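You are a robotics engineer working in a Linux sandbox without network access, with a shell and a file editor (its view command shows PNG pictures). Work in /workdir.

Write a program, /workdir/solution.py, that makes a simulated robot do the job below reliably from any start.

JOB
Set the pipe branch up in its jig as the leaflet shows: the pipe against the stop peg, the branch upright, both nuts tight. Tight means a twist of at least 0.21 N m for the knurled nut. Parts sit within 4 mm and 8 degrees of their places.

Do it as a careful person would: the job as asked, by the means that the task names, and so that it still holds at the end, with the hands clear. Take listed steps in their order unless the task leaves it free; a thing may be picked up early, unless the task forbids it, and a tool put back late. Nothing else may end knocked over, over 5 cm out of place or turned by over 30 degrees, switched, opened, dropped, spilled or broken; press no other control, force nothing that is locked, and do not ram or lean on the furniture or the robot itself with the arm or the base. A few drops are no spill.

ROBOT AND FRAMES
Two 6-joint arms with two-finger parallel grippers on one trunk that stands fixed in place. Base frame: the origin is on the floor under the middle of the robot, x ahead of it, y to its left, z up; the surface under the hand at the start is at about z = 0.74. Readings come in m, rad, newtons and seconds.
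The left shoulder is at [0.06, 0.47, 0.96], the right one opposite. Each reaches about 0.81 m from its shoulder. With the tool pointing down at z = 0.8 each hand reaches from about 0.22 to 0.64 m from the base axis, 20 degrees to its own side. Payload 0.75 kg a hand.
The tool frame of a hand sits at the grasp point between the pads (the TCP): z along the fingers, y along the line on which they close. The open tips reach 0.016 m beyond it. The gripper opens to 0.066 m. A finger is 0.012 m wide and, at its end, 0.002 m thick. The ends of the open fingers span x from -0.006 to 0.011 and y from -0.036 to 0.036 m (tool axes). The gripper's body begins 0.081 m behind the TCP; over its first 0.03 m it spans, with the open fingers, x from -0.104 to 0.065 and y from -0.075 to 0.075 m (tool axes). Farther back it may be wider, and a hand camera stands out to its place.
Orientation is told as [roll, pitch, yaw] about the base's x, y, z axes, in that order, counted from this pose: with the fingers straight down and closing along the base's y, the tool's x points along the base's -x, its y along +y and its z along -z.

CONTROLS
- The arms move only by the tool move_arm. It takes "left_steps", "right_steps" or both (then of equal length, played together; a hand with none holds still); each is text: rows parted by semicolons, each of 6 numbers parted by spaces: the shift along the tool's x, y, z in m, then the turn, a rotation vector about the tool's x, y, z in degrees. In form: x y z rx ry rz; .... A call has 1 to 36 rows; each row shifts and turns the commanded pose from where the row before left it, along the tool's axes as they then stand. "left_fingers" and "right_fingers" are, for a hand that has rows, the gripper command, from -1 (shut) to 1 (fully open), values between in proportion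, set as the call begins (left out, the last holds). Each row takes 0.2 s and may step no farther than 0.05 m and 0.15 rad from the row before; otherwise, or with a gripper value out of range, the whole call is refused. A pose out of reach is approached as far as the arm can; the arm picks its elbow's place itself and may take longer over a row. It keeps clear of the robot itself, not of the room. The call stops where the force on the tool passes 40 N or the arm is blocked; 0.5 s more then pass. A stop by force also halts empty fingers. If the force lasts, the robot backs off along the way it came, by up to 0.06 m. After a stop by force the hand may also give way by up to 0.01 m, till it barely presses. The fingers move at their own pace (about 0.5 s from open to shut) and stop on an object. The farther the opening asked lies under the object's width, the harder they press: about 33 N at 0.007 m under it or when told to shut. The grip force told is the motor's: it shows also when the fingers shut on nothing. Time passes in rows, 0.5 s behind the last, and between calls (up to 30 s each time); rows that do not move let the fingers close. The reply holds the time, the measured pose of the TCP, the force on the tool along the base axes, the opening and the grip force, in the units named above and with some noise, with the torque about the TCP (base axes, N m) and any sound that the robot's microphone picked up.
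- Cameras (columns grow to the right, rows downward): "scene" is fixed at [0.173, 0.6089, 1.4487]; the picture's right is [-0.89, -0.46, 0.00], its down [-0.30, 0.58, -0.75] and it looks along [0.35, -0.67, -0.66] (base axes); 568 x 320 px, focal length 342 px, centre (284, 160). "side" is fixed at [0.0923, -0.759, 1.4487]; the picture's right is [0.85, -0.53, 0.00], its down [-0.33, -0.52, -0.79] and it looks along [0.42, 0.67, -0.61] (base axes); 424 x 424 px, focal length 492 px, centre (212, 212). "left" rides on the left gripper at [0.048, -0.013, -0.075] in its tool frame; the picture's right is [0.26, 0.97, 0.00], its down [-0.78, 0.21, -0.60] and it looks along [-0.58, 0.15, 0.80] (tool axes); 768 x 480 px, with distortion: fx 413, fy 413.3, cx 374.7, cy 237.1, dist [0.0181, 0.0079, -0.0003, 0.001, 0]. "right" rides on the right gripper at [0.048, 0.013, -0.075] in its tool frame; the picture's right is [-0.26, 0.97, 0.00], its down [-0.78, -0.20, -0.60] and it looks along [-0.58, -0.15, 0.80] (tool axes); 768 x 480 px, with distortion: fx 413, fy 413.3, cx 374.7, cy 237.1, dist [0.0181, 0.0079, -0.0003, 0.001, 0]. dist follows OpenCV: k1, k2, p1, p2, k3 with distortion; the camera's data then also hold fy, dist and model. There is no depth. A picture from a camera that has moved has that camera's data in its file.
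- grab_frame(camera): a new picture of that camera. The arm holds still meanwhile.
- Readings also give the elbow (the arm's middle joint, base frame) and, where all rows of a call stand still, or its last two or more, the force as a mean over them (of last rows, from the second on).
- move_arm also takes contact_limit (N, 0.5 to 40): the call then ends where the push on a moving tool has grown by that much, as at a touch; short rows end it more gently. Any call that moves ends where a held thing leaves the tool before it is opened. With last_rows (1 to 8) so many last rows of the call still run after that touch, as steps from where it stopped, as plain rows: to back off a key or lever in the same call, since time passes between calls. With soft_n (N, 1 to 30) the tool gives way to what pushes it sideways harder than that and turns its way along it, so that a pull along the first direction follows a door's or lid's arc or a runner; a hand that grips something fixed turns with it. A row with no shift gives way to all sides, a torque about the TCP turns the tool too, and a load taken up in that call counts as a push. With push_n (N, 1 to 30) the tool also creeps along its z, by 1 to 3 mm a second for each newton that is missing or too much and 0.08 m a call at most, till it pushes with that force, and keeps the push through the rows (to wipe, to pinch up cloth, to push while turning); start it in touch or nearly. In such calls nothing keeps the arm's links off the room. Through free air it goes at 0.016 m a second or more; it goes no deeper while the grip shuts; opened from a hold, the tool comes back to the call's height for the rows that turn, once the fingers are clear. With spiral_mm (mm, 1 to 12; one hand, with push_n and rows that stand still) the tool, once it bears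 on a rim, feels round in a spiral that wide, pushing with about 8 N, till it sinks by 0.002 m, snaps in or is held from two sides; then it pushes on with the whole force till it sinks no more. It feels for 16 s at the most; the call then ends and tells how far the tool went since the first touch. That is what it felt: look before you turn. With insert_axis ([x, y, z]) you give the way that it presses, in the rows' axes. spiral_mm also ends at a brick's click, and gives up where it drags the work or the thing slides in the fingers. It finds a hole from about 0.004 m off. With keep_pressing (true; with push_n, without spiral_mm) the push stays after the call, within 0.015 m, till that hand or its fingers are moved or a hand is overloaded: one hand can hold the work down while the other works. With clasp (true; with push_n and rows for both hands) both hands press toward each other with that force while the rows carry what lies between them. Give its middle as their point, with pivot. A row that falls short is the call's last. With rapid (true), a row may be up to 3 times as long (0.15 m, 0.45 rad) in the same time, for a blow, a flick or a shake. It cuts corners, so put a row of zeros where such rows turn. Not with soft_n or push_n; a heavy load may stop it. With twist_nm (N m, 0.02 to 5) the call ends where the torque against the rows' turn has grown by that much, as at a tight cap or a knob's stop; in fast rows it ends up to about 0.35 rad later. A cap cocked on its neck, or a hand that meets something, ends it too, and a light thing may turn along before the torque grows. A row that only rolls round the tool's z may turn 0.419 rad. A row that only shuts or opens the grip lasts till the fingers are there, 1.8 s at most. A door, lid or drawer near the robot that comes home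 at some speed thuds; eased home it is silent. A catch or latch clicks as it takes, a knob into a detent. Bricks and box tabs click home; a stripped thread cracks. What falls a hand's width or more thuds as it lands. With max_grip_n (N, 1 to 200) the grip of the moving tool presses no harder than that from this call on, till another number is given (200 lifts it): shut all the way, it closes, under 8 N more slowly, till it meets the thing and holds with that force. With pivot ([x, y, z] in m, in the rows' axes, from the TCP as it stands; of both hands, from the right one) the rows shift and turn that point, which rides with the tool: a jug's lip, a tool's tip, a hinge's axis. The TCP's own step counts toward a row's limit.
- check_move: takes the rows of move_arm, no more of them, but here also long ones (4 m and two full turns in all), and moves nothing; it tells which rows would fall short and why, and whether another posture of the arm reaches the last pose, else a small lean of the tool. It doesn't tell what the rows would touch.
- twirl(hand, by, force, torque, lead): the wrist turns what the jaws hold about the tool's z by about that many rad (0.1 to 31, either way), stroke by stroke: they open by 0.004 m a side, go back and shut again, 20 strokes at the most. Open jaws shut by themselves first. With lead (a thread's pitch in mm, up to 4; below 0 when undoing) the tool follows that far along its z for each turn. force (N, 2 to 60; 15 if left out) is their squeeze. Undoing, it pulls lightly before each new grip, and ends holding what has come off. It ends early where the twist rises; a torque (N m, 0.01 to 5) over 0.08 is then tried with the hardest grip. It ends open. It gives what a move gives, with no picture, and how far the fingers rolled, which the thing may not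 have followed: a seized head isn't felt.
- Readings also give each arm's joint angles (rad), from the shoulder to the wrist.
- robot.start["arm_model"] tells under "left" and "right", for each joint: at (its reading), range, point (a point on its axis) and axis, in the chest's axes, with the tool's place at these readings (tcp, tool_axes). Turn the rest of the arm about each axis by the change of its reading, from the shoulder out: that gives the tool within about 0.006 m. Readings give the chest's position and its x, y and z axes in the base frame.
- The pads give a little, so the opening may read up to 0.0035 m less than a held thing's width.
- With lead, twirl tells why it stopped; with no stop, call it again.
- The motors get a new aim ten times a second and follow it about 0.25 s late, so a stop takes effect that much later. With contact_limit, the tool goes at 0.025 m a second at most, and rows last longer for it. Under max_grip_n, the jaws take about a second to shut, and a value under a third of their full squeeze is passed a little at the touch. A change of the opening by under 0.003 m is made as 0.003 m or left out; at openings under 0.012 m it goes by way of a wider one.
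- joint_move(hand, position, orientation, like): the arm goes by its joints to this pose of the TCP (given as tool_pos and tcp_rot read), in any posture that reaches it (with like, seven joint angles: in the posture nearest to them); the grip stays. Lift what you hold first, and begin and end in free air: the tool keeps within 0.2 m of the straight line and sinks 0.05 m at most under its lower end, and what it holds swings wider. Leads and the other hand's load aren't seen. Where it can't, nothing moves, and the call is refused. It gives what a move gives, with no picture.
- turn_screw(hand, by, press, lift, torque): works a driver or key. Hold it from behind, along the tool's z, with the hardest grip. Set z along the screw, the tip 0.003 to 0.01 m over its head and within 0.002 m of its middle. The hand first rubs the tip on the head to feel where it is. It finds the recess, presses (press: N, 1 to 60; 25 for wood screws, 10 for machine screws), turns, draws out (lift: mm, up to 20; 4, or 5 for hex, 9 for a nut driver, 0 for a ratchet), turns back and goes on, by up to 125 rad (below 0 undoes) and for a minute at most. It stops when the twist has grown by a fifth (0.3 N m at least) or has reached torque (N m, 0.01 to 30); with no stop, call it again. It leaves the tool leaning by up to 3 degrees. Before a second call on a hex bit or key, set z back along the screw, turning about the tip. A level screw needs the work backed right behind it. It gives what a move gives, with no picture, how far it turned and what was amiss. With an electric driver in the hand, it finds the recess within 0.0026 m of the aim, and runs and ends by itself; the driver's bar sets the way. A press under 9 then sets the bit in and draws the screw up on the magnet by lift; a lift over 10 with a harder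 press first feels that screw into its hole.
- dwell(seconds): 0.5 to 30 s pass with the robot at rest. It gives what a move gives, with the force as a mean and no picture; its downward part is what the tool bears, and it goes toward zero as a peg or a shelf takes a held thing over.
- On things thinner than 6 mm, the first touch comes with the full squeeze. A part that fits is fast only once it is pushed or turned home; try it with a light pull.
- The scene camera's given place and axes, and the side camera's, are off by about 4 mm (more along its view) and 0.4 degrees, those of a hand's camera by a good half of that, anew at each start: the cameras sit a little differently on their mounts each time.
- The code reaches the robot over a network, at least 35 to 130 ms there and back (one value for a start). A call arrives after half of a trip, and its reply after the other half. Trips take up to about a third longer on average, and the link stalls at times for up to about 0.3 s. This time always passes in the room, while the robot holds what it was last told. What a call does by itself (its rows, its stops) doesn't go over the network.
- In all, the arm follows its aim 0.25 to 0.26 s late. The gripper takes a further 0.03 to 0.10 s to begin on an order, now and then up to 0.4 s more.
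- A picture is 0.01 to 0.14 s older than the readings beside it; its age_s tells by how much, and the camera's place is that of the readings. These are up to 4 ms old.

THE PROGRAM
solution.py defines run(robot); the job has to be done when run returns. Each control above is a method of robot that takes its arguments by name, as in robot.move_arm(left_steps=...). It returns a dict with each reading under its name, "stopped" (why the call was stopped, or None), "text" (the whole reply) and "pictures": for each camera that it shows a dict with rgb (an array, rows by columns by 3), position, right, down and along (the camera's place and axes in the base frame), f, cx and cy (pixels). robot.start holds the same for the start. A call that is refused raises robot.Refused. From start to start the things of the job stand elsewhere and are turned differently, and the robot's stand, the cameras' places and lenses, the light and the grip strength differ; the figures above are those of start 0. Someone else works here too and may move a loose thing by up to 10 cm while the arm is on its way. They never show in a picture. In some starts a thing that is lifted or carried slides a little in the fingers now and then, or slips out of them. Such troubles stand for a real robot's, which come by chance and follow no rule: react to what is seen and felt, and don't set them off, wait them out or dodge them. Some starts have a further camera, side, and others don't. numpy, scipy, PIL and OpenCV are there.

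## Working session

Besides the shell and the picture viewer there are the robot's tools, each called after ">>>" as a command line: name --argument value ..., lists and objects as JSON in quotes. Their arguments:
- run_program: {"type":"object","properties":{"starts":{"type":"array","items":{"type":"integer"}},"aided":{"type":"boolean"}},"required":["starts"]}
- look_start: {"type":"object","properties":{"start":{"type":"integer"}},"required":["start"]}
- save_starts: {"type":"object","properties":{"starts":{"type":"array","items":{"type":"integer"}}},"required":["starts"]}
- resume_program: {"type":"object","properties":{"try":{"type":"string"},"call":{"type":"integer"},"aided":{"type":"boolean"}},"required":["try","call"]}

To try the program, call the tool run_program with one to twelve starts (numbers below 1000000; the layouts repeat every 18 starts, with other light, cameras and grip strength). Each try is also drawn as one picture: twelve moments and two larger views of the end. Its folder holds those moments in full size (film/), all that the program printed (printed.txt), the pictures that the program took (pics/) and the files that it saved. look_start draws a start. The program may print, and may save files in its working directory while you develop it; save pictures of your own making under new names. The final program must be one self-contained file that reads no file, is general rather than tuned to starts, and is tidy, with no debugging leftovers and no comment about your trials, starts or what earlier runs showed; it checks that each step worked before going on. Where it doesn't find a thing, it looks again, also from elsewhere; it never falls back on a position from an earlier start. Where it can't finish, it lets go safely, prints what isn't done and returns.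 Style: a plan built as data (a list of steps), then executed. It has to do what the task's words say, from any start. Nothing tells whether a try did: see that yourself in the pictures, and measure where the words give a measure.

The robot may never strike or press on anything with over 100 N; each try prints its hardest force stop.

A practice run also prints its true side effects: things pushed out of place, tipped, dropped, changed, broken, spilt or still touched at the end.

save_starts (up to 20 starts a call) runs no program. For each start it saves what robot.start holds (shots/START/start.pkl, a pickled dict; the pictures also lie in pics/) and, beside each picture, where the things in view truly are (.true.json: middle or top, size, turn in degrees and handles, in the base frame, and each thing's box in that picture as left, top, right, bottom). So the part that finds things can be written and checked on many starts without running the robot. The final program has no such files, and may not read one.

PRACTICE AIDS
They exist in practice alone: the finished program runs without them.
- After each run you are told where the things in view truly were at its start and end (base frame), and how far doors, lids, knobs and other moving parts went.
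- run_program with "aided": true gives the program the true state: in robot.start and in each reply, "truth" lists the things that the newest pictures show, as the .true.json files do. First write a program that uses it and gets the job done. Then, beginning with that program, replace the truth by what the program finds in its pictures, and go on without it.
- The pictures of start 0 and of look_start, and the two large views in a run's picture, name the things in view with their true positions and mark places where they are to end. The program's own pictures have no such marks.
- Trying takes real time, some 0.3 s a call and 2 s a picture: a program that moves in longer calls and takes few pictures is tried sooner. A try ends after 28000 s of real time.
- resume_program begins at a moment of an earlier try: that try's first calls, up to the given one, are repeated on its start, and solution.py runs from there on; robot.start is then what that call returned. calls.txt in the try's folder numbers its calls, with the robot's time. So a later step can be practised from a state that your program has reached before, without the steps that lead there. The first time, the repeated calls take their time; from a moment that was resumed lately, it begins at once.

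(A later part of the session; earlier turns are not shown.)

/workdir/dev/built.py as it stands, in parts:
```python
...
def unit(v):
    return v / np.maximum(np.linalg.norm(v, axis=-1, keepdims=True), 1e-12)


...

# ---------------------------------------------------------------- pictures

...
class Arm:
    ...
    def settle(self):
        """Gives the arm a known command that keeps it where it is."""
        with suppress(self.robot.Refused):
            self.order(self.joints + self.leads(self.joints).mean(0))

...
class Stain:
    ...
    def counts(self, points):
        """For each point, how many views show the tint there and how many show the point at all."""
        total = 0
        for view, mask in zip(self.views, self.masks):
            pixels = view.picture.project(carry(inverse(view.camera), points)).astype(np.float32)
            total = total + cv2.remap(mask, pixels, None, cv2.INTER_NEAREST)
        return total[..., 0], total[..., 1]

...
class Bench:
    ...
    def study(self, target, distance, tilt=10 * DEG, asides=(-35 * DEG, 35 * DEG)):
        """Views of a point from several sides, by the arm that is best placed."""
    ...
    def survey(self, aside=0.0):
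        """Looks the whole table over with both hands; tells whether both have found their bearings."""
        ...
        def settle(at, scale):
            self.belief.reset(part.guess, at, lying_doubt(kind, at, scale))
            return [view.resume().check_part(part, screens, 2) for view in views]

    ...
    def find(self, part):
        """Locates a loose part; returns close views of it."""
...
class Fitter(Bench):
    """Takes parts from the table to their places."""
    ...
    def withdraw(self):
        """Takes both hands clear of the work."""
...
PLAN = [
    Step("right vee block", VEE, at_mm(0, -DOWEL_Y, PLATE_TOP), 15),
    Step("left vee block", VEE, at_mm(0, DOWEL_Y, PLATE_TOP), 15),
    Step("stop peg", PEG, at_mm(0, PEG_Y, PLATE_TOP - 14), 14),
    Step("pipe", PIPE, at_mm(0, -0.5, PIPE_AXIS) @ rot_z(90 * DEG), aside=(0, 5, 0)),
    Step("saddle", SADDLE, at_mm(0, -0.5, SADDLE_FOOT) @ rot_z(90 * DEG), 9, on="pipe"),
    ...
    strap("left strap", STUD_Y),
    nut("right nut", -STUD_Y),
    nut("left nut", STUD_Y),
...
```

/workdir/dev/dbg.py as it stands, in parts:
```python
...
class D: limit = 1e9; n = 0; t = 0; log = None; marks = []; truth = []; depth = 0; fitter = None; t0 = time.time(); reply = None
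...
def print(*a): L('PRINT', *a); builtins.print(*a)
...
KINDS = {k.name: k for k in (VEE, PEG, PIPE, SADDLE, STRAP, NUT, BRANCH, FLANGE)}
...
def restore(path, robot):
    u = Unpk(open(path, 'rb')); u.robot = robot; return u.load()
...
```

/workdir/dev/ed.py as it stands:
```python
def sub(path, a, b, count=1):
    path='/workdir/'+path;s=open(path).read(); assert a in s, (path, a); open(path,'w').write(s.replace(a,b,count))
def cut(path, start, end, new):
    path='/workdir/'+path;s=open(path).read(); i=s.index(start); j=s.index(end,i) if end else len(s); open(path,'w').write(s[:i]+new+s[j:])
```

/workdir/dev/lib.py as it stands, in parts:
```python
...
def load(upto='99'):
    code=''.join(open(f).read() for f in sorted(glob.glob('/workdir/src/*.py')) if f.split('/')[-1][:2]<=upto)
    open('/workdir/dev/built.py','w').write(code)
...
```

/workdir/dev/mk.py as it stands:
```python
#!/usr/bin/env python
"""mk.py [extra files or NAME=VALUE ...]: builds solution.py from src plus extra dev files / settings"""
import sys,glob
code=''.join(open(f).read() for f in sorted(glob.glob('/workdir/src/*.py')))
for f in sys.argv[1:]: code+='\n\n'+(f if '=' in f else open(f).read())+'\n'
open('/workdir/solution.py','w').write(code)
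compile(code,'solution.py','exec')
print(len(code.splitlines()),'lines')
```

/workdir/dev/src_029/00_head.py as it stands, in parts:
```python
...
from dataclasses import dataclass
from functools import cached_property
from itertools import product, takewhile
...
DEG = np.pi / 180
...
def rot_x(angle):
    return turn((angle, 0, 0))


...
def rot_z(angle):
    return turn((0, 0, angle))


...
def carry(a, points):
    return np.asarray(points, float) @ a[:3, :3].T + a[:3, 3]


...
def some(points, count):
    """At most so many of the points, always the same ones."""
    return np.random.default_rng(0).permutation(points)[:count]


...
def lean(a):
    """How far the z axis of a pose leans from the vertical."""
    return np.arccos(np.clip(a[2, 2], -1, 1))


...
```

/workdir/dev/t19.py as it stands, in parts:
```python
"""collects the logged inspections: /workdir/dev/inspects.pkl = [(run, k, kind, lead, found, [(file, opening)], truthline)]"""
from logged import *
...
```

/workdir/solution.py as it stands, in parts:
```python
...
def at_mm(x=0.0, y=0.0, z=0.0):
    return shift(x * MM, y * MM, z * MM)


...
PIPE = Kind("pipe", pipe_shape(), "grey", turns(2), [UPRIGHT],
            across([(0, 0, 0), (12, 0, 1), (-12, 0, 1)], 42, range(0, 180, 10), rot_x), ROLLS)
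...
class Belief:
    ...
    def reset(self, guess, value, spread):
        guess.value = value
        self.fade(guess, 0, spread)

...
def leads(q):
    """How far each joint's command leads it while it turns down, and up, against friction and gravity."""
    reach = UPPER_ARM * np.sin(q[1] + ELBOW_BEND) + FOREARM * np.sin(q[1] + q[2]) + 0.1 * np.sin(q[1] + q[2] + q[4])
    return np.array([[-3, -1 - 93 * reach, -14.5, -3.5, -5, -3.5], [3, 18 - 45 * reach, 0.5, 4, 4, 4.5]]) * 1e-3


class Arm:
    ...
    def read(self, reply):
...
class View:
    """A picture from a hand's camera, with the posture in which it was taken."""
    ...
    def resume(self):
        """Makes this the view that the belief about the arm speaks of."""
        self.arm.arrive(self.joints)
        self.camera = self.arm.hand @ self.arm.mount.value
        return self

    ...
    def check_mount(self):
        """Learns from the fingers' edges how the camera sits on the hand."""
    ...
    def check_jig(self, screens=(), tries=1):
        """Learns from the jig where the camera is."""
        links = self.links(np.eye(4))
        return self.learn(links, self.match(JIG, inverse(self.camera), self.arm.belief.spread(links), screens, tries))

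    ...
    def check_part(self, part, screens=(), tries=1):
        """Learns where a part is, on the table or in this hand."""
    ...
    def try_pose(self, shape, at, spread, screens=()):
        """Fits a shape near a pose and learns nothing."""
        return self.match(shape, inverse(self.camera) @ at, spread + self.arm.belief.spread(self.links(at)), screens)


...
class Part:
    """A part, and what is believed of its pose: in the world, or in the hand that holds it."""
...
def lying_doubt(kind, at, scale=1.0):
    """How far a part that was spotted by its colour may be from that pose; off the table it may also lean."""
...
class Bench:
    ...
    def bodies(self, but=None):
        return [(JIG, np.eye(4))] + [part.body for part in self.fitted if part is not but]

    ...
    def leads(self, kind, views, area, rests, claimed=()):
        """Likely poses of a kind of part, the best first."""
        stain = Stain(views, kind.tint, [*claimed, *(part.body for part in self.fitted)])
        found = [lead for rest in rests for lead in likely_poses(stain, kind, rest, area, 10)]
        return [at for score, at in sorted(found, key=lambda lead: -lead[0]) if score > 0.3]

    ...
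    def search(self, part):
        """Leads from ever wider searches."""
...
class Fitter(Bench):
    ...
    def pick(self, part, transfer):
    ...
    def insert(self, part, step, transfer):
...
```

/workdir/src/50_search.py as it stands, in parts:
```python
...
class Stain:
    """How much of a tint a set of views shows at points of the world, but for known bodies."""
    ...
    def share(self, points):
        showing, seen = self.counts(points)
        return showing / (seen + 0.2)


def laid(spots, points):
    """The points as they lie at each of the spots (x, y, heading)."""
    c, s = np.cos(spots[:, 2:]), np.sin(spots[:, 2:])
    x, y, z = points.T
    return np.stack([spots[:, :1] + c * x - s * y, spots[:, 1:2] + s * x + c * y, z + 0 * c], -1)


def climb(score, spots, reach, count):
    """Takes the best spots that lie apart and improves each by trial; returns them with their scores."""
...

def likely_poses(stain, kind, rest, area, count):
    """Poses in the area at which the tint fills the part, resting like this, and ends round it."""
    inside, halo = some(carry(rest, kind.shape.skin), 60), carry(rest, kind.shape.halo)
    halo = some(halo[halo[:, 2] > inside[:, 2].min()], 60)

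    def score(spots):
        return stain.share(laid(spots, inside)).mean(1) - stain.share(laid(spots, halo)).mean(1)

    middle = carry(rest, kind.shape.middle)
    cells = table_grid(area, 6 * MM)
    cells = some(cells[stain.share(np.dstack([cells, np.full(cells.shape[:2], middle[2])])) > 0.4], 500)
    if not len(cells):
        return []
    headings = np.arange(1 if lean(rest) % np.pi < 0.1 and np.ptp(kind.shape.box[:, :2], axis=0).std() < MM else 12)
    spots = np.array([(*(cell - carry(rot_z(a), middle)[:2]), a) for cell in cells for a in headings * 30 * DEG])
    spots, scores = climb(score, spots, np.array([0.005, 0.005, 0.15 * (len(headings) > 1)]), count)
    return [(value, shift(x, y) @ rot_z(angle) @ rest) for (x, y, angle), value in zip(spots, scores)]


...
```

```bash
cd /workdir; cat > /tmp/e2.py <<'E'
import sys; sys.path.insert(0,'/workdir/dev')
from ed import sub,cut
cut('src/50_search.py',"def likely_poses(","    middle = carry(rest, kind.shape.middle)\n    cells",'''def filling(stain, kind, rest, spots):
    """How well the tint fills a part, resting like this at each of the spots, and ends round it."""
    inside, halo = some(carry(rest, kind.shape.skin), 60), carry(rest, kind.shape.halo)
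    halo = some(halo[halo[:, 2] > inside[:, 2].min()], 60)
    return stain.share(laid(spots, inside)).mean(1) - stain.share(laid(spots, halo)).mean(1)


def likely_poses(stain, kind, rest, area, count):
    """Poses in the area, with their scores, at which a part that rests like this would explain the tint."""
''')
sub('src/50_search.py',"climb(score, spots, np.array([0.005, 0.005, 0.15 * (len(headings) > 1)]), count)","climb(partial(filling, stain, kind, rest), spots, np.array([0.005, 0.005, 0.15 * (len(headings) > 1)]), count)")
sub('src/00_head.py',"import cached_property","import cached_property, partial")
E
python /tmp/e2.py; cat > dev/t20.py <<'E'
"""scores of all rests on the logged inspections"""
import sys,os,json,re
os.chdir('/tmp')
exec(open('/workdir/solution.py').read())
L=lambda *a:None
class R: start=None;Refused=Exception
C=pickle.load(open('/workdir/dev/inspects.pkl','rb'))
def cases(pick):
    key=None
    for i,(d,k,kind,lead,ok,at,pics,line) in enumerate(C):
        if not pick(i,kind,ok,lead): continue
        if key!=(d,k): f=restore(f'{d}/state{k}.pkl',R())[0];key=d,k;D.fitter=f
        arms={a.name:a for a in f.arms};views=[]
        for file,name,(cam,opening,mount) in pics:
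            data=json.load(open(file[:-4]+'.json'));data['rgb']=cv2.imread(file)[...,::-1].copy();arms[name].opening=opening
            v=View(arms[name],data);v.check_mount();v.check_jig([p.body for p in f.fitted]);views.append(v)
        kind=KINDS[kind];l=lead[4]
        rest=rot_x(l*DEG) if l>45 and kind is not PIPE else np.eye(4)
        lead=at_mm(*lead[:3])@rot_z(lead[3]*DEG)@rest
        m=re.search(r'truth (.*?) \[ *(\S+) +(\S+) +(\S+?) *\].*yaw (\S+) tilt (\S+)',line)
        yield i,d[-11:],f,kind,views,(at if l>135 and ok else lead),ok,at,(m[1],np.array([float(m[j]) for j in (2,3,4)]),float(m[5]),float(m[6]))
if __name__=='__main__':
  part=int(sys.argv[1]);out=[]
  for i,d,f,kind,views,lead,ok,at,truth in cases(lambda i,kind,ok,lead:kind!='pipe' and (i*2//len(C))==part):
    middle=carry(lead,kind.shape.middle);area=middle[:2]+np.array([[-.03],[.03]]);row=[]
    stain=Stain(views,kind.tint,[p.body for p in f.fitted])
    for r,rest in enumerate([None,*kind.rests]):
        for a in ([lead] if rest is None else f.leads(kind,views,area,[rest])[:2]):
            fits=[v.resume().try_pose(kind.shape,a,lying_doubt(kind,a),f.bodies()) for v in views]
            p=Part(kind,f.belief);f.belief.reset(p.guess,a,lying_doubt(kind,a));cov=f.belief.cov.copy();vals=[g.value for g in f.belief.guesses]
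            fs=[v.resume().check_part(p,f.bodies(),2) for v in views]
            w=[x.count for x in fs]
            row.append((r-1,sum(x.score for x in fits),sum(x.score for x in fs),np.average([x.support for x in fs],weights=w) if sum(w) else 0,float(filling(stain,kind,p.at,np.zeros((1,3)))[0]),np.linalg.norm(carry(p.at,kind.shape.middle)*1e3-truth[1]),lean(p.at)/DEG))
            for g,x in zip(f.belief.guesses,vals): g.value=x
            f.belief.guesses.pop();f.belief.cov=cov[:-6,:-6]
    out.append((i,d,kind.name,ok,truth,row))
  pickle.dump(out,open(f'/tmp/t20_{part}.pkl','wb'))
E
python dev/mk.py dev/dbg.py; export OMP_NUM_THREADS=1; time (python dev/t20.py 0 & python dev/t20.py 1; wait)
```

```text
2312 lines
real	6m31.837s
user	10m24.217s
sys	0m3.220s
```

```bash
cd /workdir; cat > /tmp/a.py <<'E'
import pickle,numpy as np
from collections import defaultdict
O=pickle.load(open('/tmp/t20_0.pkl','rb'))+pickle.load(open('/tmp/t20_1.pkl','rb'))
good=defaultdict(list);bad=defaultdict(list);marg=defaultdict(list)
for i,d,kind,ok,truth,row in O:
    def right(r): return r[5]<3.5 and (abs(r[6]-truth[3])<20 or kind in('strap','branch pipe') and abs(r[6]-(180-truth[3]))<20)
    R=[r for r in row if right(r)];Wr=[r for r in row if not right(r)]
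    if R:
        b=max(R,key=lambda r:r[2]);good[kind].append(b[1:5])
        if Wr: marg[kind].append((b[2]-max(r[2] for r in Wr),max(r[1] for r in R)-max(r[1] for r in Wr),i))
    elif ok: print('no right',i,d,kind,truth[0],truth[1],truth[3],[tuple(np.round(r,1).tolist()) for r in row][:2])
    for r in Wr:
        if r[3]>0.36: bad[kind].append((i,bool(R),*np.round(r,2).tolist()))
np.set_printoptions(precision=2,suppress=True,linewidth=200)
for k in good:
    g=np.array(good[k]);print(k,len(g),'score',np.percentile(g[:,1],[0,5,50]),'support',np.percentile(g[:,2],[0,5,50]),'fill',np.percentile(g[:,3],[0,5,20,50]))
    if marg[k]: m=np.array(marg[k]);print('   margin',np.percentile(m[:,0],[0,5,50]),np.percentile(m[:,1],[0,5,50]),[int(x[2]) for x in m if x[0]<3])
    b=bad[k];print('   wrong with support>.36:',len(b),'>.42:',sum(x[5]>.42 for x in b),'and no right one:',[(x[0],x[2],x[4],x[5],x[6]) for x in b if not x[1]][:8])
E
python /tmp/a.py | cut -c1-330
```

```text
no right 329 029_start32 strap square tube leg [ -6. 500.  55.] 0.0 [(-1.0, -43.9, -39.6, 0.3, 0.2, 240.1, 90.0), (0.0, -12.3, -10.8, 0.3, 0.5, 264.7, 0.0)]
no right 330 029_start32 strap square tube leg [ -6. 500.  55.] 0.0 [(-1.0, -16.8, -5.3, 0.4, -0.1, 211.8, 89.2), (0.0, -53.1, -51.1, 0.2, 0.3, 244.6, 0.0)]
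no right 331 029_start32 strap square tube leg [ -6. 500.  55.] 0.0 [(-1.0, -9.8, -27.7, 0.3, 0.1, 221.1, 88.7), (0.0, -51.2, -51.0, 0.2, 0.3, 242.9, 0.0)]
no right 332 029_start32 strap square tube leg [ -6. 500.  55.] 0.0 [(-1.0, 3.7, 0.3, 0.4, -0.1, 210.5, 88.6), (1.0, -24.3, -23.6, 0.3, 0.2, 229.3, 90.0)]
no right 333 029_start32 strap square tube leg [ -6. 500.  55.] 0.0 [(-1.0, 7.1, 1.1, 0.4, -0.1, 211.2, 88.6), (1.0, -24.1, -25.7, 0.3, 0.2, 227.0, 90.0)]
no right 334 029_start32 strap square tube leg [ -6. 500.  55.] 0.0 [(-1.0, 7.5, 0.4, 0.4, -0.1, 212.2, 88.7), (0.0, -52.7, -52.0, 0.2, 0.3, 243.5, 0.0)]
no right 335 029_start32 strap square tube leg [ -6. 500.  55.] 0.0 [(-1.0, 6.9, 2.3, 0.4, -0.1, 211.3, 88.7), (0.0, -47.8, -46.6, 0.2, 0.3, 243.9, 0.0)]
no right 336 029_start32 strap square tube leg [ -6. 500.  55.] 0.0 [(-1.0, 10.3, 4.6, 0.4, -0.1, 212.5, 88.6), (0.0, -48.6, -46.9, 0.2, 0.3, 249.7, 0.0)]
no right 337 029_start32 strap square tube leg [ -6. 500.  55.] 0.0 [(-1.0, -11.2, -24.8, 0.3, 0.3, 225.7, 88.6), (1.0, -24.6, -20.7, 0.3, 0.2, 227.7, 90.1)]
no right 338 029_start32 strap square tube leg [ -6. 500.  55.] 0.0 [(-1.0, 9.2, 5.4, 0.4, -0.1, 214.1, 88.6), (0.0, -51.8, -50.2, 0.2, 0.3, 243.2, 0.0)]
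no right 339 029_start32 strap square tube leg [ -6. 500.  55.] 0.0 [(-1.0, 9.1, 3.3, 0.4, -0.2, 215.1, 88.7), (0.0, -50.0, -49.5, 0.2, 0.3, 242.7, 0.0)]
no right 340 029_start32 strap square tube leg [ -6. 500.  55.] 0.0 [(-1.0, 4.9, 2.9, 0.4, -0.1, 214.2, 88.7), (0.0, -54.6, -52.0, 0.2, 0.2, 246.3, 0.0)]
no right 341 029_start32 strap square tube leg [ -6. 500.  55.] 0.0 [(-1.0, 8.5, 2.7, 0.4, -0.1, 214.0, 88.7), (1.0, -26.1, -23.7, 0.3, 0.2, 240.0, 90.1)]
vee block 60 score [187.02 197.57 236.98] support [0.52 0.54 0.61] fill [0.47 0.48 0.55 0.58]
   margin [203.82 227.48 269.78] [204.45 227.96 273.15] []
   wrong with support>.36: 0 >.42: 0 and no right one: []
stop peg 33 score [36.01 39.7  48.72] support [0.44 0.47 0.52] fill [0.31 0.33 0.47 0.52]
   margin [30.96 32.86 39.56] [33.09 33.29 38.91] []
   wrong with support>.36: 0 >.42: 0 and no right one: []
saddle 35 score [34.55 37.37 65.26] support [0.37 0.38 0.51] fill [0.06 0.12 0.52 0.54]
   margin [22.15 25.24 52.72] [21.38 21.97 49.87] []
   wrong with support>.36: 9 >.42: 0 and no right one: []
strap 73 score [ 54.8   72.91 133.9 ] support [0.52 0.56 0.69] fill [0.52 0.55 0.56 0.58]
   margin [ 65.93  72.68 137.59] [ 49.19  68.37 130.38] []
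   wrong with support>.36: 54 >.42: 20 and no right one: [(191, 1.0, 55.78, 0.5, 0.31), (191, 1.0, 55.49, 0.5, 0.31), (329, 1.0, 54.22, 0.48, 0.07), (329, 1.0, 54.55, 0.5, 0.44), (330, -1.0, -5.34, 0.42, -0.1), (332, -1.0, 0.31, 0.42, -0.15), (333, -1.0, 1.12, 0.43, -0.12), (334, -1.0, 0.41, 0.43, -0.15)]
nut 63 score [48.93 52.27 59.27] support [0.47 0.49 0.64] fill [0.67 0.69 0.7  0.73]
   margin [ 1.52  4.38 59.78] [-0.46  3.9  61.6 ] [221, 222]
   wrong with support>.36: 26 >.42: 26 and no right one: []
branch pipe 13 score [60.54 63.76 74.02] support [0.5  0.5  0.55] fill [0.42 0.45 0.55 0.56]
   margin [67.77 74.77 87.98] [67.04 74.17 87.77] []
   wrong with support>.36: 0 >.42: 0 and no right one: []
flange 13 score [28.52 30.41 45.76] support [0.47 0.48 0.55] fill [0.34 0.41 0.49 0.53]
   margin [ 88.63  89.96 104.72] [ 92.57  93.47 104.51] []
   wrong with support>.36: 0 >.42: 0 and no right one: []
```

```bash
cd /workdir; cat > /tmp/a.py <<'E'
import pickle,numpy as np
O=pickle.load(open('/tmp/t20_0.pkl','rb'))+pickle.load(open('/tmp/t20_1.pkl','rb'))
C=pickle.load(open('/workdir/dev/inspects.pkl','rb'))
for i,d,kind,ok,truth,row in O:
    if i in(191,221,222,225) or kind=='nut' and any(r[3]>.42 and r[5]>3.5 for r in row) and i<100: print(i,d,kind,C[i][3],truth,[tuple(np.round(r,2).tolist()) for r in row])
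E
python /tmp/a.py | cut -c1-520; cat > dev/t21.py <<'E'
"""share of wood round the parts of the logged inspections"""
exec(open('/workdir/dev/t20.py').read().split("if __name__")[0])
from collections import defaultdict
part=int(sys.argv[1]);G=defaultdict(list)
for i,d,f,kind,views,lead,ok,at,truth in cases(lambda i,kind,ok,lead:(ok and i%3==0 or i in(191,329,330,335)) and (i*2//len(C))==part):
    wood,seen=Stain(views,'wood',[*f.bodies(),(kind.shape,at)]).counts(carry(at,kind.shape.halo)[None]*[1,1,0])
    G[kind.name].append((round(float((wood.sum()+1)/(seen.sum()+1)),2),i))
for k in G: print(k,sorted(G[k])[:9])
E
export OMP_NUM_THREADS=1; time (python dev/t21.py 0 & python dev/t21.py 1; wait)
```

```text
191 029_start23 strap [-212.5, 477.0, 0.0, 90.5, 0.0] ('pipe flange', array([-49., 343.,   9.]), 149.0, 0.0) [(-1.0, 5.43, 10.06, 0.36, 0.34, 205.79, 1.04), (0.0, 7.34, 11.97, 0.35, 0.34, 205.73, 1.04), (0.0, 7.91, 9.94, 0.35, 0.36, 205.12, 1.09), (1.0, 50.76, 55.78, 0.5, 0.31, 199.33, 92.06), (1.0, 50.8, 55.49, 0.5, 0.31, 199.63, 92.07)]
221 029_start24 nut [-233.7, 31.5, 16.4, 82.8, 179.8] ('knurled nut', array([-233.,   32.,    8.]), 129.0, 180.0) [(-1.0, 46.93, 48.65, 0.48, 0.69, 1.11, 179.45), (0.0, 49.46, 47.4, 0.61, 0.68, 1.81, 0.15), (0.0, 46.68, 45.12, 0.6, 0.68, 1.82, 0.18), (1.0, 49.0, 48.93, 0.48, 0.7, 1.0, 179.9), (1.0, 48.26, 48.27, 0.47, 0.7, 0.97, 179.89), (2.0, 11.46, 12.7, 0.27, 0.69, 8.38, 90.0), (2.0, -4.4, -4.4, 0.22, 0.66, 7.91, 90.0)]
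222 029_start24 nut [-233.7, 31.4, 16.5, 108.0, 179.6] ('knurled nut', array([-233.,   32.,    8.]), 129.0, 180.0) [(-1.0, 52.04, 52.9, 0.5, 0.69, 1.15, 179.44), (0.0, 50.16, 50.42, 0.63, 0.67, 1.64, 0.12), (0.0, 48.0, 47.42, 0.61, 0.67, 1.61, 0.13), (1.0, 53.99, 53.34, 0.49, 0.69, 0.88, 179.91), (1.0, 51.76, 51.45, 0.5, 0.69, 0.86, 179.9), (2.0, 16.95, 13.71, 0.31, 0.56, 8.98, 89.81), (2.0, -11.71, -11.3, 0.19, 0.65, 7.71, 90.0)]
225 029_start24 nut [-233.7, 31.5, 16.8, 96.3, 179.4] ('knurled nut', array([-233.,   32.,    8.]), 129.0, 180.0) [(-1.0, 50.05, 51.12, 0.48, 0.68, 1.23, 179.28), (0.0, 46.09, 45.2, 0.6, 0.68, 1.69, 0.12), (0.0, 46.46, 46.16, 0.6, 0.67, 1.72, 0.12), (1.0, 52.75, 53.04, 0.49, 0.69, 0.85, 179.89), (1.0, 51.95, 54.81, 0.5, 0.68, 0.9, 179.85), (2.0, 14.05, 14.05, 0.27, 0.66, 8.08, 90.0), (2.0, 2.83, 2.83, 0.23, 0.66, 8.71, 90.0)]
branch pipe [(1.0, 180), (1.0, 267), (1.0, 288), (1.0, 354)]
stop peg [(0.99, 252), (1.0, 186), (1.0, 207), (1.0, 312)]
saddle [(1.0, 189), (1.0, 282), (1.0, 318)]
strap [(0.34, 330), (0.34, 333), (0.34, 336), (0.35, 335), (0.35, 339), (0.61, 191), (0.62, 329), (0.83, 348), (1.0, 213)]
nut [(1.0, 201), (1.0, 219), (1.0, 222), (1.0, 225), (1.0, 228), (1.0, 231), (1.0, 243), (1.0, 300)]
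flange [(1.0, 204), (1.0, 303)]
pipe [(0.96, 237), (1.0, 210), (1.0, 273), (1.0, 276), (1.0, 279), (1.0, 294), (1.0, 345)]
vee block [(0.92, 246), (0.99, 270), (0.99, 291), (0.99, 306), (1.0, 234), (1.0, 342)]
vee block [(0.91, 48), (0.98, 0), (0.98, 141), (0.99, 18), (0.99, 108), (0.99, 159), (0.99, 165), (1.0, 30), (1.0, 66)]
stop peg [(0.87, 51), (1.0, 3), (1.0, 96), (1.0, 111), (1.0, 144), (1.0, 168)]
saddle [(1.0, 6), (1.0, 9), (1.0, 39), (1.0, 42), (1.0, 45), (1.0, 54), (1.0, 72), (1.0, 99), (1.0, 147)]
strap [(1.0, 12), (1.0, 57), (1.0, 75), (1.0, 78), (1.0, 102), (1.0, 114), (1.0, 117), (1.0, 135), (1.0, 150)]
nut [(1.0, 15), (1.0, 60), (1.0, 81), (1.0, 84), (1.0, 87), (1.0, 90), (1.0, 105), (1.0, 120), (1.0, 138)]
pipe [(0.89, 132), (1.0, 33), (1.0, 36)]
branch pipe [(1.0, 63), (1.0, 93)]
real	0m46.631s
user	1m5.058s
sys	0m1.912s
```

```bash
cd /workdir; cat > dev/e9.py <<'E'
import pickle
def run(robot):
    f=Fitter(robot,PLAN);last={}
    def snap(arm):
        r=robot.grab_frame(camera=arm.name);last['truth']=r.get('truth');v=View(arm,r['pictures'][arm.name]);v.data=r['pictures'][arm.name];v.truth=r.get('truth');return v
    f.snap=snap
    for arm in f.arms: arm.settle()
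    f.withdraw();f.survey();out=[]
    for name in('saddle','right nut'):
        part=f.parts[name];views=f.find(part);mid=carry(part.at,part.kind.shape.middle)
        sets=[views,f.study(mid,0.17,28*DEG,np.array([-45,0,45])*DEG)]
        if name=='saddle': sets.append(f.study(mid,0.15,42*DEG,np.array([-35,35])*DEG))
        for k,vs in enumerate(sets):
            for v in vs:
                v.resume();eye=v.camera[:3,3]-mid
                out.append((name,k,part.at,v.data,v.camera,v.opening,v.arm.mount.value,v.truth,f.base.value))
                print(name,k,'d%.2f el%.0f'%(np.linalg.norm(eye),np.arccos(unit(eye)[2])/DEG),end='; ')
    pickle.dump(out,open('views.pkl','wb'))
E
python dev/mk.py dev/e9.py
```

```text
2185 lines
```

>>> run_program --starts '[0,1,3,6,7,10,13,16]' --aided true

```text
start 0: the program ran to its end; ended at 98 s after 57 calls; force stops 0; side effects: none; picture: runs/033_start0/film.png
truly, at the start (base frame, m): vee block middle [0.588, -0.186, 0.757], turned 160.0 degrees; clamp strap middle [0.525, -0.308, 0.745], turned -27.0 degrees; vee block middle [0.603, -0.404, 0.757], turned 170.0 degrees; clamp strap middle [0.289, -0.27, 0.745], turned -141.0 degrees; drilled pipe middle [0.507, -0.358, 0.771], turned -85.0 degrees; stop peg middle [0.59, 0.288, 0.771], turned -12.0 degrees; branch saddle middle [0.39, -0.118, 0.755], turned -84.0 degrees; short branch pipe middle [0.623, 0.05, 0.77], turned -110.0 degrees; pipe flange middle [0.494, 0.18, 0.749], turned -118.0 degrees; knurled nut middle [0.41, 0.182, 0.748], turned -35.0 degrees; knurled nut middle [0.389, 0.272, 0.748], turned 98.0 degrees
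truly, at the end (base frame, m): vee block middle [0.588, -0.186, 0.757], turned 160.0 degrees; clamp strap middle [0.525, -0.308, 0.745], turned -27.0 degrees; vee block middle [0.603, -0.404, 0.757], turned 170.0 degrees; clamp strap middle [0.289, -0.27, 0.745], turned -141.0 degrees; drilled pipe middle [0.507, -0.358, 0.771], turned -85.0 degrees; stop peg middle [0.59, 0.288, 0.771], turned -12.0 degrees; branch saddle middle [0.39, -0.118, 0.755], turned -84.0 degrees; short branch pipe middle [0.623, 0.05, 0.77], turned -110.0 degrees; pipe flange middle [0.494, 0.18, 0.749], turned -118.0 degrees; knurled nut middle [0.41, 0.182, 0.748], turned -35.0 degrees; knurled nut middle [0.389, 0.272, 0.748], turned 98.0 degrees; square tube leg middle [0.465, 0.44, 0.795], turned -90.0 degrees; square tube leg middle [0.555, 0.44, 0.795], turned -90.0 degrees; short apron middle [0.52, 0.514, 0.769], turned 0.0 degrees; cross rib middle [0.52, 0.548, 0.769], turned 0.0 degrees; scrap tray middle [0.481, -0.6, 0.754], turned -90.0 degrees
saddle 0 d0.26 el33; saddle 0 d0.26 el33; saddle 1 d0.17 el49; saddle 1 d0.17 el49; saddle 1 d0.17 el49; saddle 2 d0.15 el61; saddle 2 d0.15 el65; right nut 0 d0.26 el29; right nut 0 d0.26 el30; right nut 1 d0.17 el49; right nut 1 d0.17 el45; right nut 1 d0.17 el49;

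start 1: the program ran to its end; ended at 101 s after 57 calls; force stops 0; side effects: none; picture: runs/033_start1/film.png
truly, at the start (base frame, m): vee block middle [0.551, -0.249, 0.757], turned -87.0 degrees; clamp strap middle [0.745, -0.355, 0.745], turned 107.0 degrees; vee block middle [0.617, -0.298, 0.757], turned -93.0 degrees; clamp strap middle [0.409, -0.233, 0.745], turned 43.0 degrees; drilled pipe middle [0.528, -0.395, 0.764], turned 177.0 degrees; stop peg middle [0.584, 0.23, 0.771], turned 8.0 degrees; branch saddle middle [0.375, -0.091, 0.755], turned 123.0 degrees; short branch pipe middle [0.639, 0.135, 0.77], turned 176.0 degrees; pipe flange middle [0.716, 0.25, 0.749], turned -57.0 degrees; knurled nut middle [0.418, 0.072, 0.748], turned -117.0 degrees; knurled nut middle [0.328, 0.083, 0.748], turned -126.0 degrees
truly, at the end (base frame, m): vee block middle [0.551, -0.249, 0.757], turned -87.0 degrees; clamp strap middle [0.745, -0.355, 0.745], turned 107.0 degrees; vee block middle [0.617, -0.298, 0.757], turned -93.0 degrees; clamp strap middle [0.409, -0.233, 0.745], turned 43.0 degrees; drilled pipe middle [0.528, -0.395, 0.764], turned 177.0 degrees; stop peg middle [0.584, 0.23, 0.771], turned 8.0 degrees; branch saddle middle [0.375, -0.091, 0.755], turned 123.0 degrees; short branch pipe middle [0.639, 0.135, 0.77], turned 176.0 degrees; pipe flange middle [0.716, 0.25, 0.749], turned -57.0 degrees; knurled nut middle [0.418, 0.072, 0.748], turned -117.0 degrees; knurled nut middle [0.328, 0.083, 0.748], turned -126.0 degrees; square tube leg middle [0.515, 0.44, 0.795], turned -90.0 degrees; square tube leg middle [0.605, 0.44, 0.795], turned -90.0 degrees
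saddle 0 d0.26 el29; saddle 0 d0.26 el29; saddle 1 d0.17 el48; saddle 1 d0.17 el49; saddle 1 d0.17 el45; saddle 2 d0.15 el62; saddle 2 d0.15 el62; right nut 0 d0.26 el30; right nut 0 d0.26 el30; right nut 1 d0.17 el49; right nut 1 d0.17 el49; right nut 1 d0.17 el49;

start 3: the program ran to its end; ended at 104 s after 57 calls; force stops 0; side effects: none; picture: runs/033_start3/film.png
truly, at the start (base frame, m): vee block middle [0.376, -0.185, 0.757], turned -84.0 degrees; clamp strap middle [0.345, -0.061, 0.745], turned -152.0 degrees; vee block middle [0.688, -0.276, 0.757], turned -105.0 degrees; clamp strap middle [0.549, -0.205, 0.745], turned -116.0 degrees; drilled pipe middle [0.486, -0.325, 0.774], turned -90.0 degrees; stop peg middle [0.589, 0.177, 0.771], turned 38.0 degrees; branch saddle middle [0.67, 0.157, 0.755], turned 113.0 degrees; short branch pipe middle [0.537, 0.222, 0.77], turned 113.0 degrees; pipe flange middle [0.394, 0.072, 0.749], turned -162.0 degrees; knurled nut middle [0.335, 0.191, 0.748], turned 147.0 degrees; knurled nut middle [0.546, 0.297, 0.748], turned 138.0 degrees
truly, at the end (base frame, m): vee block middle [0.376, -0.185, 0.757], turned -84.0 degrees; clamp strap middle [0.345, -0.061, 0.745], turned -152.0 degrees; vee block middle [0.688, -0.276, 0.757], turned -105.0 degrees; clamp strap middle [0.549, -0.205, 0.745], turned -116.0 degrees; drilled pipe middle [0.486, -0.325, 0.774], turned -90.0 degrees; stop peg middle [0.589, 0.177, 0.771], turned 38.0 degrees; branch saddle middle [0.67, 0.157, 0.755], turned 113.0 degrees; short branch pipe middle [0.537, 0.222, 0.77], turned 113.0 degrees; pipe flange middle [0.394, 0.072, 0.749], turned -162.0 degrees; knurled nut middle [0.335, 0.191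, 0.748], turned 147.0 degrees; knurled nut middle [0.546, 0.297, 0.748], turned 138.0 degrees; square tube leg middle [0.515, 0.49, 0.795], turned -90.0 degrees; square tube leg middle [0.605, 0.49, 0.795], turned -90.0 degrees; short apron middle [0.57, 0.564, 0.769], turned 0.0 degrees; cross rib middle [0.57, 0.598, 0.769], turned 0.0 degrees; short apron middle [0.57, 0.632, 0.769], turned 0.0 degrees
saddle 0 d0.26 el37; saddle 0 d0.26 el36; saddle 1 d0.17 el53; saddle 1 d0.17 el49; saddle 1 d0.17 el49; saddle 2 d0.15 el61; saddle 2 d0.15 el49; right nut 0 d0.26 el30; right nut 0 d0.26 el29; right nut 1 d0.17 el49; right nut 1 d0.17 el49; right nut 1 d0.17 el48;

start 6: the program ran to its end; ended at 99 s after 57 calls; force stops 0; side effects: none; picture: runs/033_start6/film.png
truly, at the start (base frame, m): vee block middle [0.424, -0.202, 0.757], turned -101.0 degrees; clamp strap middle [0.667, -0.277, 0.745], turned 60.0 degrees; vee block middle [0.398, -0.052, 0.757], turned 118.0 degrees; clamp strap middle [0.616, -0.361, 0.745], turned 68.0 degrees; drilled pipe middle [0.44, -0.422, 0.762], turned 91.0 degrees; stop peg middle [0.556, 0.192, 0.771], turned -25.0 degrees; branch saddle middle [0.654, 0.151, 0.755], turned -167.0 degrees; short branch pipe middle [0.495, 0.227, 0.77], turned 47.0 degrees; pipe flange middle [0.398, 0.078, 0.749], turned 82.0 degrees; knurled nut middle [0.329, 0.047, 0.748], turned 135.0 degrees; knurled nut middle [0.52, 0.316, 0.748], turned 11.0 degrees
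truly, at the end (base frame, m): vee block middle [0.424, -0.202, 0.757], turned -101.0 degrees; clamp strap middle [0.667, -0.277, 0.745], turned 60.0 degrees; vee block middle [0.398, -0.052, 0.757], turned 118.0 degrees; clamp strap middle [0.616, -0.361, 0.745], turned 68.0 degrees; drilled pipe middle [0.44, -0.422, 0.762], turned 91.0 degrees; stop peg middle [0.556, 0.192, 0.771], turned -25.0 degrees; branch saddle middle [0.654, 0.151, 0.755], turned -167.0 degrees; short branch pipe middle [0.495, 0.227, 0.77], turned 47.0 degrees; pipe flange middle [0.398, 0.078, 0.749], turned 82.0 degrees; knurled nut middle [0.329, 0.047, 0.748], turned 135.0 degrees; knurled nut middle [0.52, 0.316, 0.748], turned 11.0 degrees
saddle 0 d0.26 el33; saddle 0 d0.26 el36; saddle 1 d0.17 el49; saddle 1 d0.17 el49; saddle 1 d0.17 el49; saddle 2 d0.15 el53; saddle 2 d0.15 el57; right nut 0 d0.26 el29; right nut 0 d0.26 el22; right nut 1 d0.17 el53; right nut 1 d0.17 el48; right nut 1 d0.17 el33;

start 7: the program ran to its end; ended at 98 s after 57 calls; force stops 0; side effects: none; picture: runs/033_start7/film.png
truly, at the start (base frame, m): vee block middle [0.338, -0.061, 0.757], turned 12.0 degrees; clamp strap middle [0.517, -0.352, 0.745], turned 87.0 degrees; vee block middle [0.587, -0.27, 0.757], turned 18.0 degrees; clamp strap middle [0.346, -0.4, 0.745], turned 89.0 degrees; drilled pipe middle [0.434, -0.427, 0.767], turned 173.0 degrees; stop peg middle [0.505, 0.195, 0.771], turned 85.0 degrees; branch saddle middle [0.601, 0.098, 0.755], turned 156.0 degrees; short branch pipe middle [0.59, -0.003, 0.77], turned 105.0 degrees; pipe flange middle [0.695, 0.186, 0.749], turned -71.0 degrees; knurled nut middle [0.26, 0.009, 0.748], turned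 145.0 degrees; knurled nut middle [0.344, 0.257, 0.748], turned -133.0 degrees; square tube leg middle [0.345, 0.745, 0.795], turned -90.0 degrees; square tube leg middle [0.345, 0.835, 0.795], turned -90.0 degrees; cross rib middle [0.52, 0.616, 0.769], turned 0.0 degrees; short apron middle [0.52, 0.582, 0.769], turned 0.0 degrees; cross rib middle [0.52, 0.548, 0.769], turned 0.0 degrees
truly, at the end (base frame, m): vee block middle [0.338, -0.061, 0.757], turned 12.0 degrees; clamp strap middle [0.517, -0.352, 0.745], turned 87.0 degrees; vee block middle [0.587, -0.27, 0.757], turned 18.0 degrees; clamp strap middle [0.346, -0.4, 0.745], turned 89.0 degrees; drilled pipe middle [0.434, -0.427, 0.767], turned 173.0 degrees; stop peg middle [0.505, 0.195, 0.771], turned 85.0 degrees; branch saddle middle [0.601, 0.098, 0.755], turned 156.0 degrees; short branch pipe middle [0.59, -0.003, 0.77], turned 105.0 degrees; pipe flange middle [0.695, 0.186, 0.749], turned -71.0 degrees; knurled nut middle [0.187, 0.025, 0.748], turned 145.0 degrees; knurled nut middle [0.344, 0.257, 0.748], turned -133.0 degrees; scrap tray middle [0.481, -0.6, 0.754], turned -90.0 degrees
saddle 0 d0.26 el33; saddle 0 d0.26 el32; saddle 1 d0.17 el49; saddle 1 d0.17 el49; saddle 1 d0.17 el45; saddle 2 d0.15 el61; saddle 2 d0.15 el57; right nut 0 d0.26 el29; right nut 0 d0.26 el14; right nut 1 d0.17 el49; right nut 1 d0.17 el49; right nut 1 d0.17 el21;

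start 10: the program ran to its end; ended at 97 s after 57 calls; force stops 0; side effects: none; picture: runs/033_start10/film.png
truly, at the start (base frame, m): vee block middle [0.33, -0.11, 0.757], turned 53.0 degrees; clamp strap middle [0.669, -0.294, 0.745], turned -170.0 degrees; vee block middle [0.304, -0.32, 0.757], turned -170.0 degrees; clamp strap middle [0.57, -0.449, 0.745], turned -101.0 degrees; drilled pipe middle [0.58, -0.35, 0.767], turned -87.0 degrees; stop peg middle [0.582, 0.258, 0.771], turned -36.0 degrees; branch saddle middle [0.317, 0.269, 0.755], turned -109.0 degrees; short branch pipe middle [0.656, 0.162, 0.77], turned 156.0 degrees; pipe flange middle [0.479, 0.257, 0.749], turned 33.0 degrees; knurled nut middle [0.343, 0.065, 0.748], turned 130.0 degrees; knurled nut middle [0.519, 0.36, 0.748], turned 132.0 degrees
truly, at the end (base frame, m): vee block middle [0.33, -0.11, 0.757], turned 53.0 degrees; clamp strap middle [0.669, -0.294, 0.745], turned -170.0 degrees; vee block middle [0.304, -0.32, 0.757], turned -170.0 degrees; clamp strap middle [0.57, -0.449, 0.745], turned -101.0 degrees; drilled pipe middle [0.58, -0.35, 0.767], turned -87.0 degrees; stop peg middle [0.582, 0.258, 0.771], turned -36.0 degrees; branch saddle middle [0.317, 0.269, 0.755], turned -109.0 degrees; short branch pipe middle [0.656, 0.162, 0.77], turned 156.0 degrees; pipe flange middle [0.479, 0.257, 0.749], turned 33.0 degrees; knurled nut middle [0.343, 0.065, 0.748], turned 130.0 degrees; knurled nut middle [0.519, 0.36, 0.748], turned 132.0 degrees; scrap tray middle [0.531, -0.55, 0.754], turned -90.0 degrees
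saddle 0 d0.26 el26; saddle 0 d0.26 el29; saddle 1 d0.17 el37; saddle 1 d0.17 el37; saddle 1 d0.17 el37; saddle 2 d0.15 el41; saddle 2 d0.15 el33; right nut 0 d0.26 el29; right nut 0 d0.26 el29; right nut 1 d0.17 el49; right nut 1 d0.17 el45; right nut 1 d0.17 el44;

start 13: the program ran to its end; ended at 99 s after 57 calls; force stops 0; side effects: none; picture: runs/033_start13/film.png
truly, at the start (base frame, m): vee block middle [0.361, -0.013, 0.757], turned 133.0 degrees; clamp strap middle [0.504, -0.282, 0.745], turned 68.0 degrees; vee block middle [0.624, -0.329, 0.757], turned -80.0 degrees; clamp strap middle [0.592, -0.489, 0.745], turned -80.0 degrees; drilled pipe middle [0.386, -0.332, 0.761], turned 89.0 degrees; stop peg middle [0.661, 0.295, 0.771], turned 53.0 degrees; branch saddle middle [0.559, 0.308, 0.755], turned -80.0 degrees; short branch pipe middle [0.545, 0.149, 0.77], turned 33.0 degrees; pipe flange middle [0.333, 0.21, 0.749], turned 139.0 degrees; knurled nut middle [0.334, 0.104, 0.748], turned 44.0 degrees; knurled nut middle [0.476, 0.249, 0.748], turned -106.0 degrees; square tube leg middle [0.345, 0.745, 0.795], turned -90.0 degrees; square tube leg middle [0.345, 0.835, 0.795], turned -90.0 degrees; cross rib middle [0.52, 0.616, 0.769], turned 0.0 degrees; short apron middle [0.52, 0.582, 0.769], turned 0.0 degrees; cross rib middle [0.52, 0.548, 0.769], turned 0.0 degrees
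truly, at the end (base frame, m): vee block middle [0.361, -0.013, 0.757], turned 133.0 degrees; clamp strap middle [0.504, -0.282, 0.745], turned 68.0 degrees; vee block middle [0.624, -0.329, 0.757], turned -80.0 degrees; clamp strap middle [0.592, -0.489, 0.745], turned -80.0 degrees; drilled pipe middle [0.386, -0.332, 0.761], turned 89.0 degrees; stop peg middle [0.661, 0.295, 0.771], turned 53.0 degrees; branch saddle middle [0.559, 0.308, 0.755], turned -80.0 degrees; short branch pipe middle [0.545, 0.149, 0.77], turned 33.0 degrees; pipe flange middle [0.333, 0.21, 0.749], turned 139.0 degrees; knurled nut middle [0.334, 0.104, 0.748], turned 44.0 degrees; knurled nut middle [0.476, 0.249, 0.748], turned -106.0 degrees; square tube leg middle [0.465, 0.44, 0.795], turned -90.0 degrees; square tube leg middle [0.555, 0.44, 0.795], turned -90.0 degrees; short apron middle [0.52, 0.514, 0.769], turned 0.0 degrees; cross rib middle [0.52, 0.548, 0.769], turned 0.0 degrees; short apron middle [0.52, 0.582, 0.769], turned 0.0 degrees
saddle 0 d0.26 el29; saddle 0 d0.26 el29; saddle 1 d0.17 el37; saddle 1 d0.17 el45; saddle 1 d0.17 el49; saddle 2 d0.15 el49; saddle 2 d0.15 el61; right nut 0 d0.26 el30; right nut 0 d0.26 el30; right nut 1 d0.17 el49; right nut 1 d0.17 el45; right nut 1 d0.17 el49;

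start 16: the program ran to its end; ended at 96 s after 57 calls; force stops 0; side effects: none; picture: runs/033_start16/film.png
truly, at the start (base frame, m): vee block middle [0.346, -0.153, 0.757], turned 176.0 degrees; clamp strap middle [0.303, -0.359, 0.745], turned -28.0 degrees; vee block middle [0.494, -0.385, 0.757], turned -5.0 degrees; clamp strap middle [0.421, -0.244, 0.745], turned 70.0 degrees; drilled pipe middle [0.436, -0.375, 0.774], turned -90.0 degrees; stop peg middle [0.688, 0.295, 0.771], turned -173.0 degrees; branch saddle middle [0.605, 0.086, 0.755], turned -14.0 degrees; short branch pipe middle [0.437, 0.13, 0.77], turned -129.0 degrees; pipe flange middle [0.285, 0.209, 0.749], turned -32.0 degrees; knurled nut middle [0.473, 0.217, 0.748], turned -17.0 degrees; knurled nut middle [0.526, 0.279, 0.748], turned 89.0 degrees; square tube leg middle [0.465, 0.44, 0.795], turned -90.0 degrees; square tube leg middle [0.555, 0.44, 0.795], turned -90.0 degrees
truly, at the end (base frame, m): vee block middle [0.346, -0.153, 0.757], turned 176.0 degrees; clamp strap middle [0.303, -0.359, 0.745], turned -28.0 degrees; vee block middle [0.494, -0.385, 0.757], turned -5.0 degrees; clamp strap middle [0.421, -0.244, 0.745], turned 70.0 degrees; drilled pipe middle [0.436, -0.375, 0.774], turned -90.0 degrees; stop peg middle [0.688, 0.295, 0.771], turned -173.0 degrees; branch saddle middle [0.587, 0.144, 0.755], turned -13.0 degrees; short branch pipe middle [0.437, 0.13, 0.77], turned -129.0 degrees; pipe flange middle [0.285, 0.209, 0.749], turned -32.0 degrees; knurled nut middle [0.473, 0.217, 0.748], turned -17.0 degrees; knurled nut middle [0.526, 0.279, 0.748], turned 89.0 degrees; square tube leg middle [0.465, 0.44, 0.795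], turned -90.0 degrees; square tube leg middle [0.555, 0.44, 0.795], turned -90.0 degrees; short apron middle [0.52, 0.514, 0.769], turned 0.0 degrees; cross rib middle [0.52, 0.548, 0.769], turned 0.0 degrees; short apron middle [0.52, 0.582, 0.769], turned 0.0 degrees
saddle 0 d0.26 el33; saddle 0 d0.26 el36; saddle 1 d0.17 el48; saddle 1 d0.17 el49; saddle 1 d0.17 el49; saddle 2 d0.15 el61; saddle 2 d0.15 el60; right nut 0 d0.26 el29; right nut 0 d0.26 el29; right nut 1 d0.17 el49; right nut 1 d0.17 el44; right nut 1 d0.17 el49;
```

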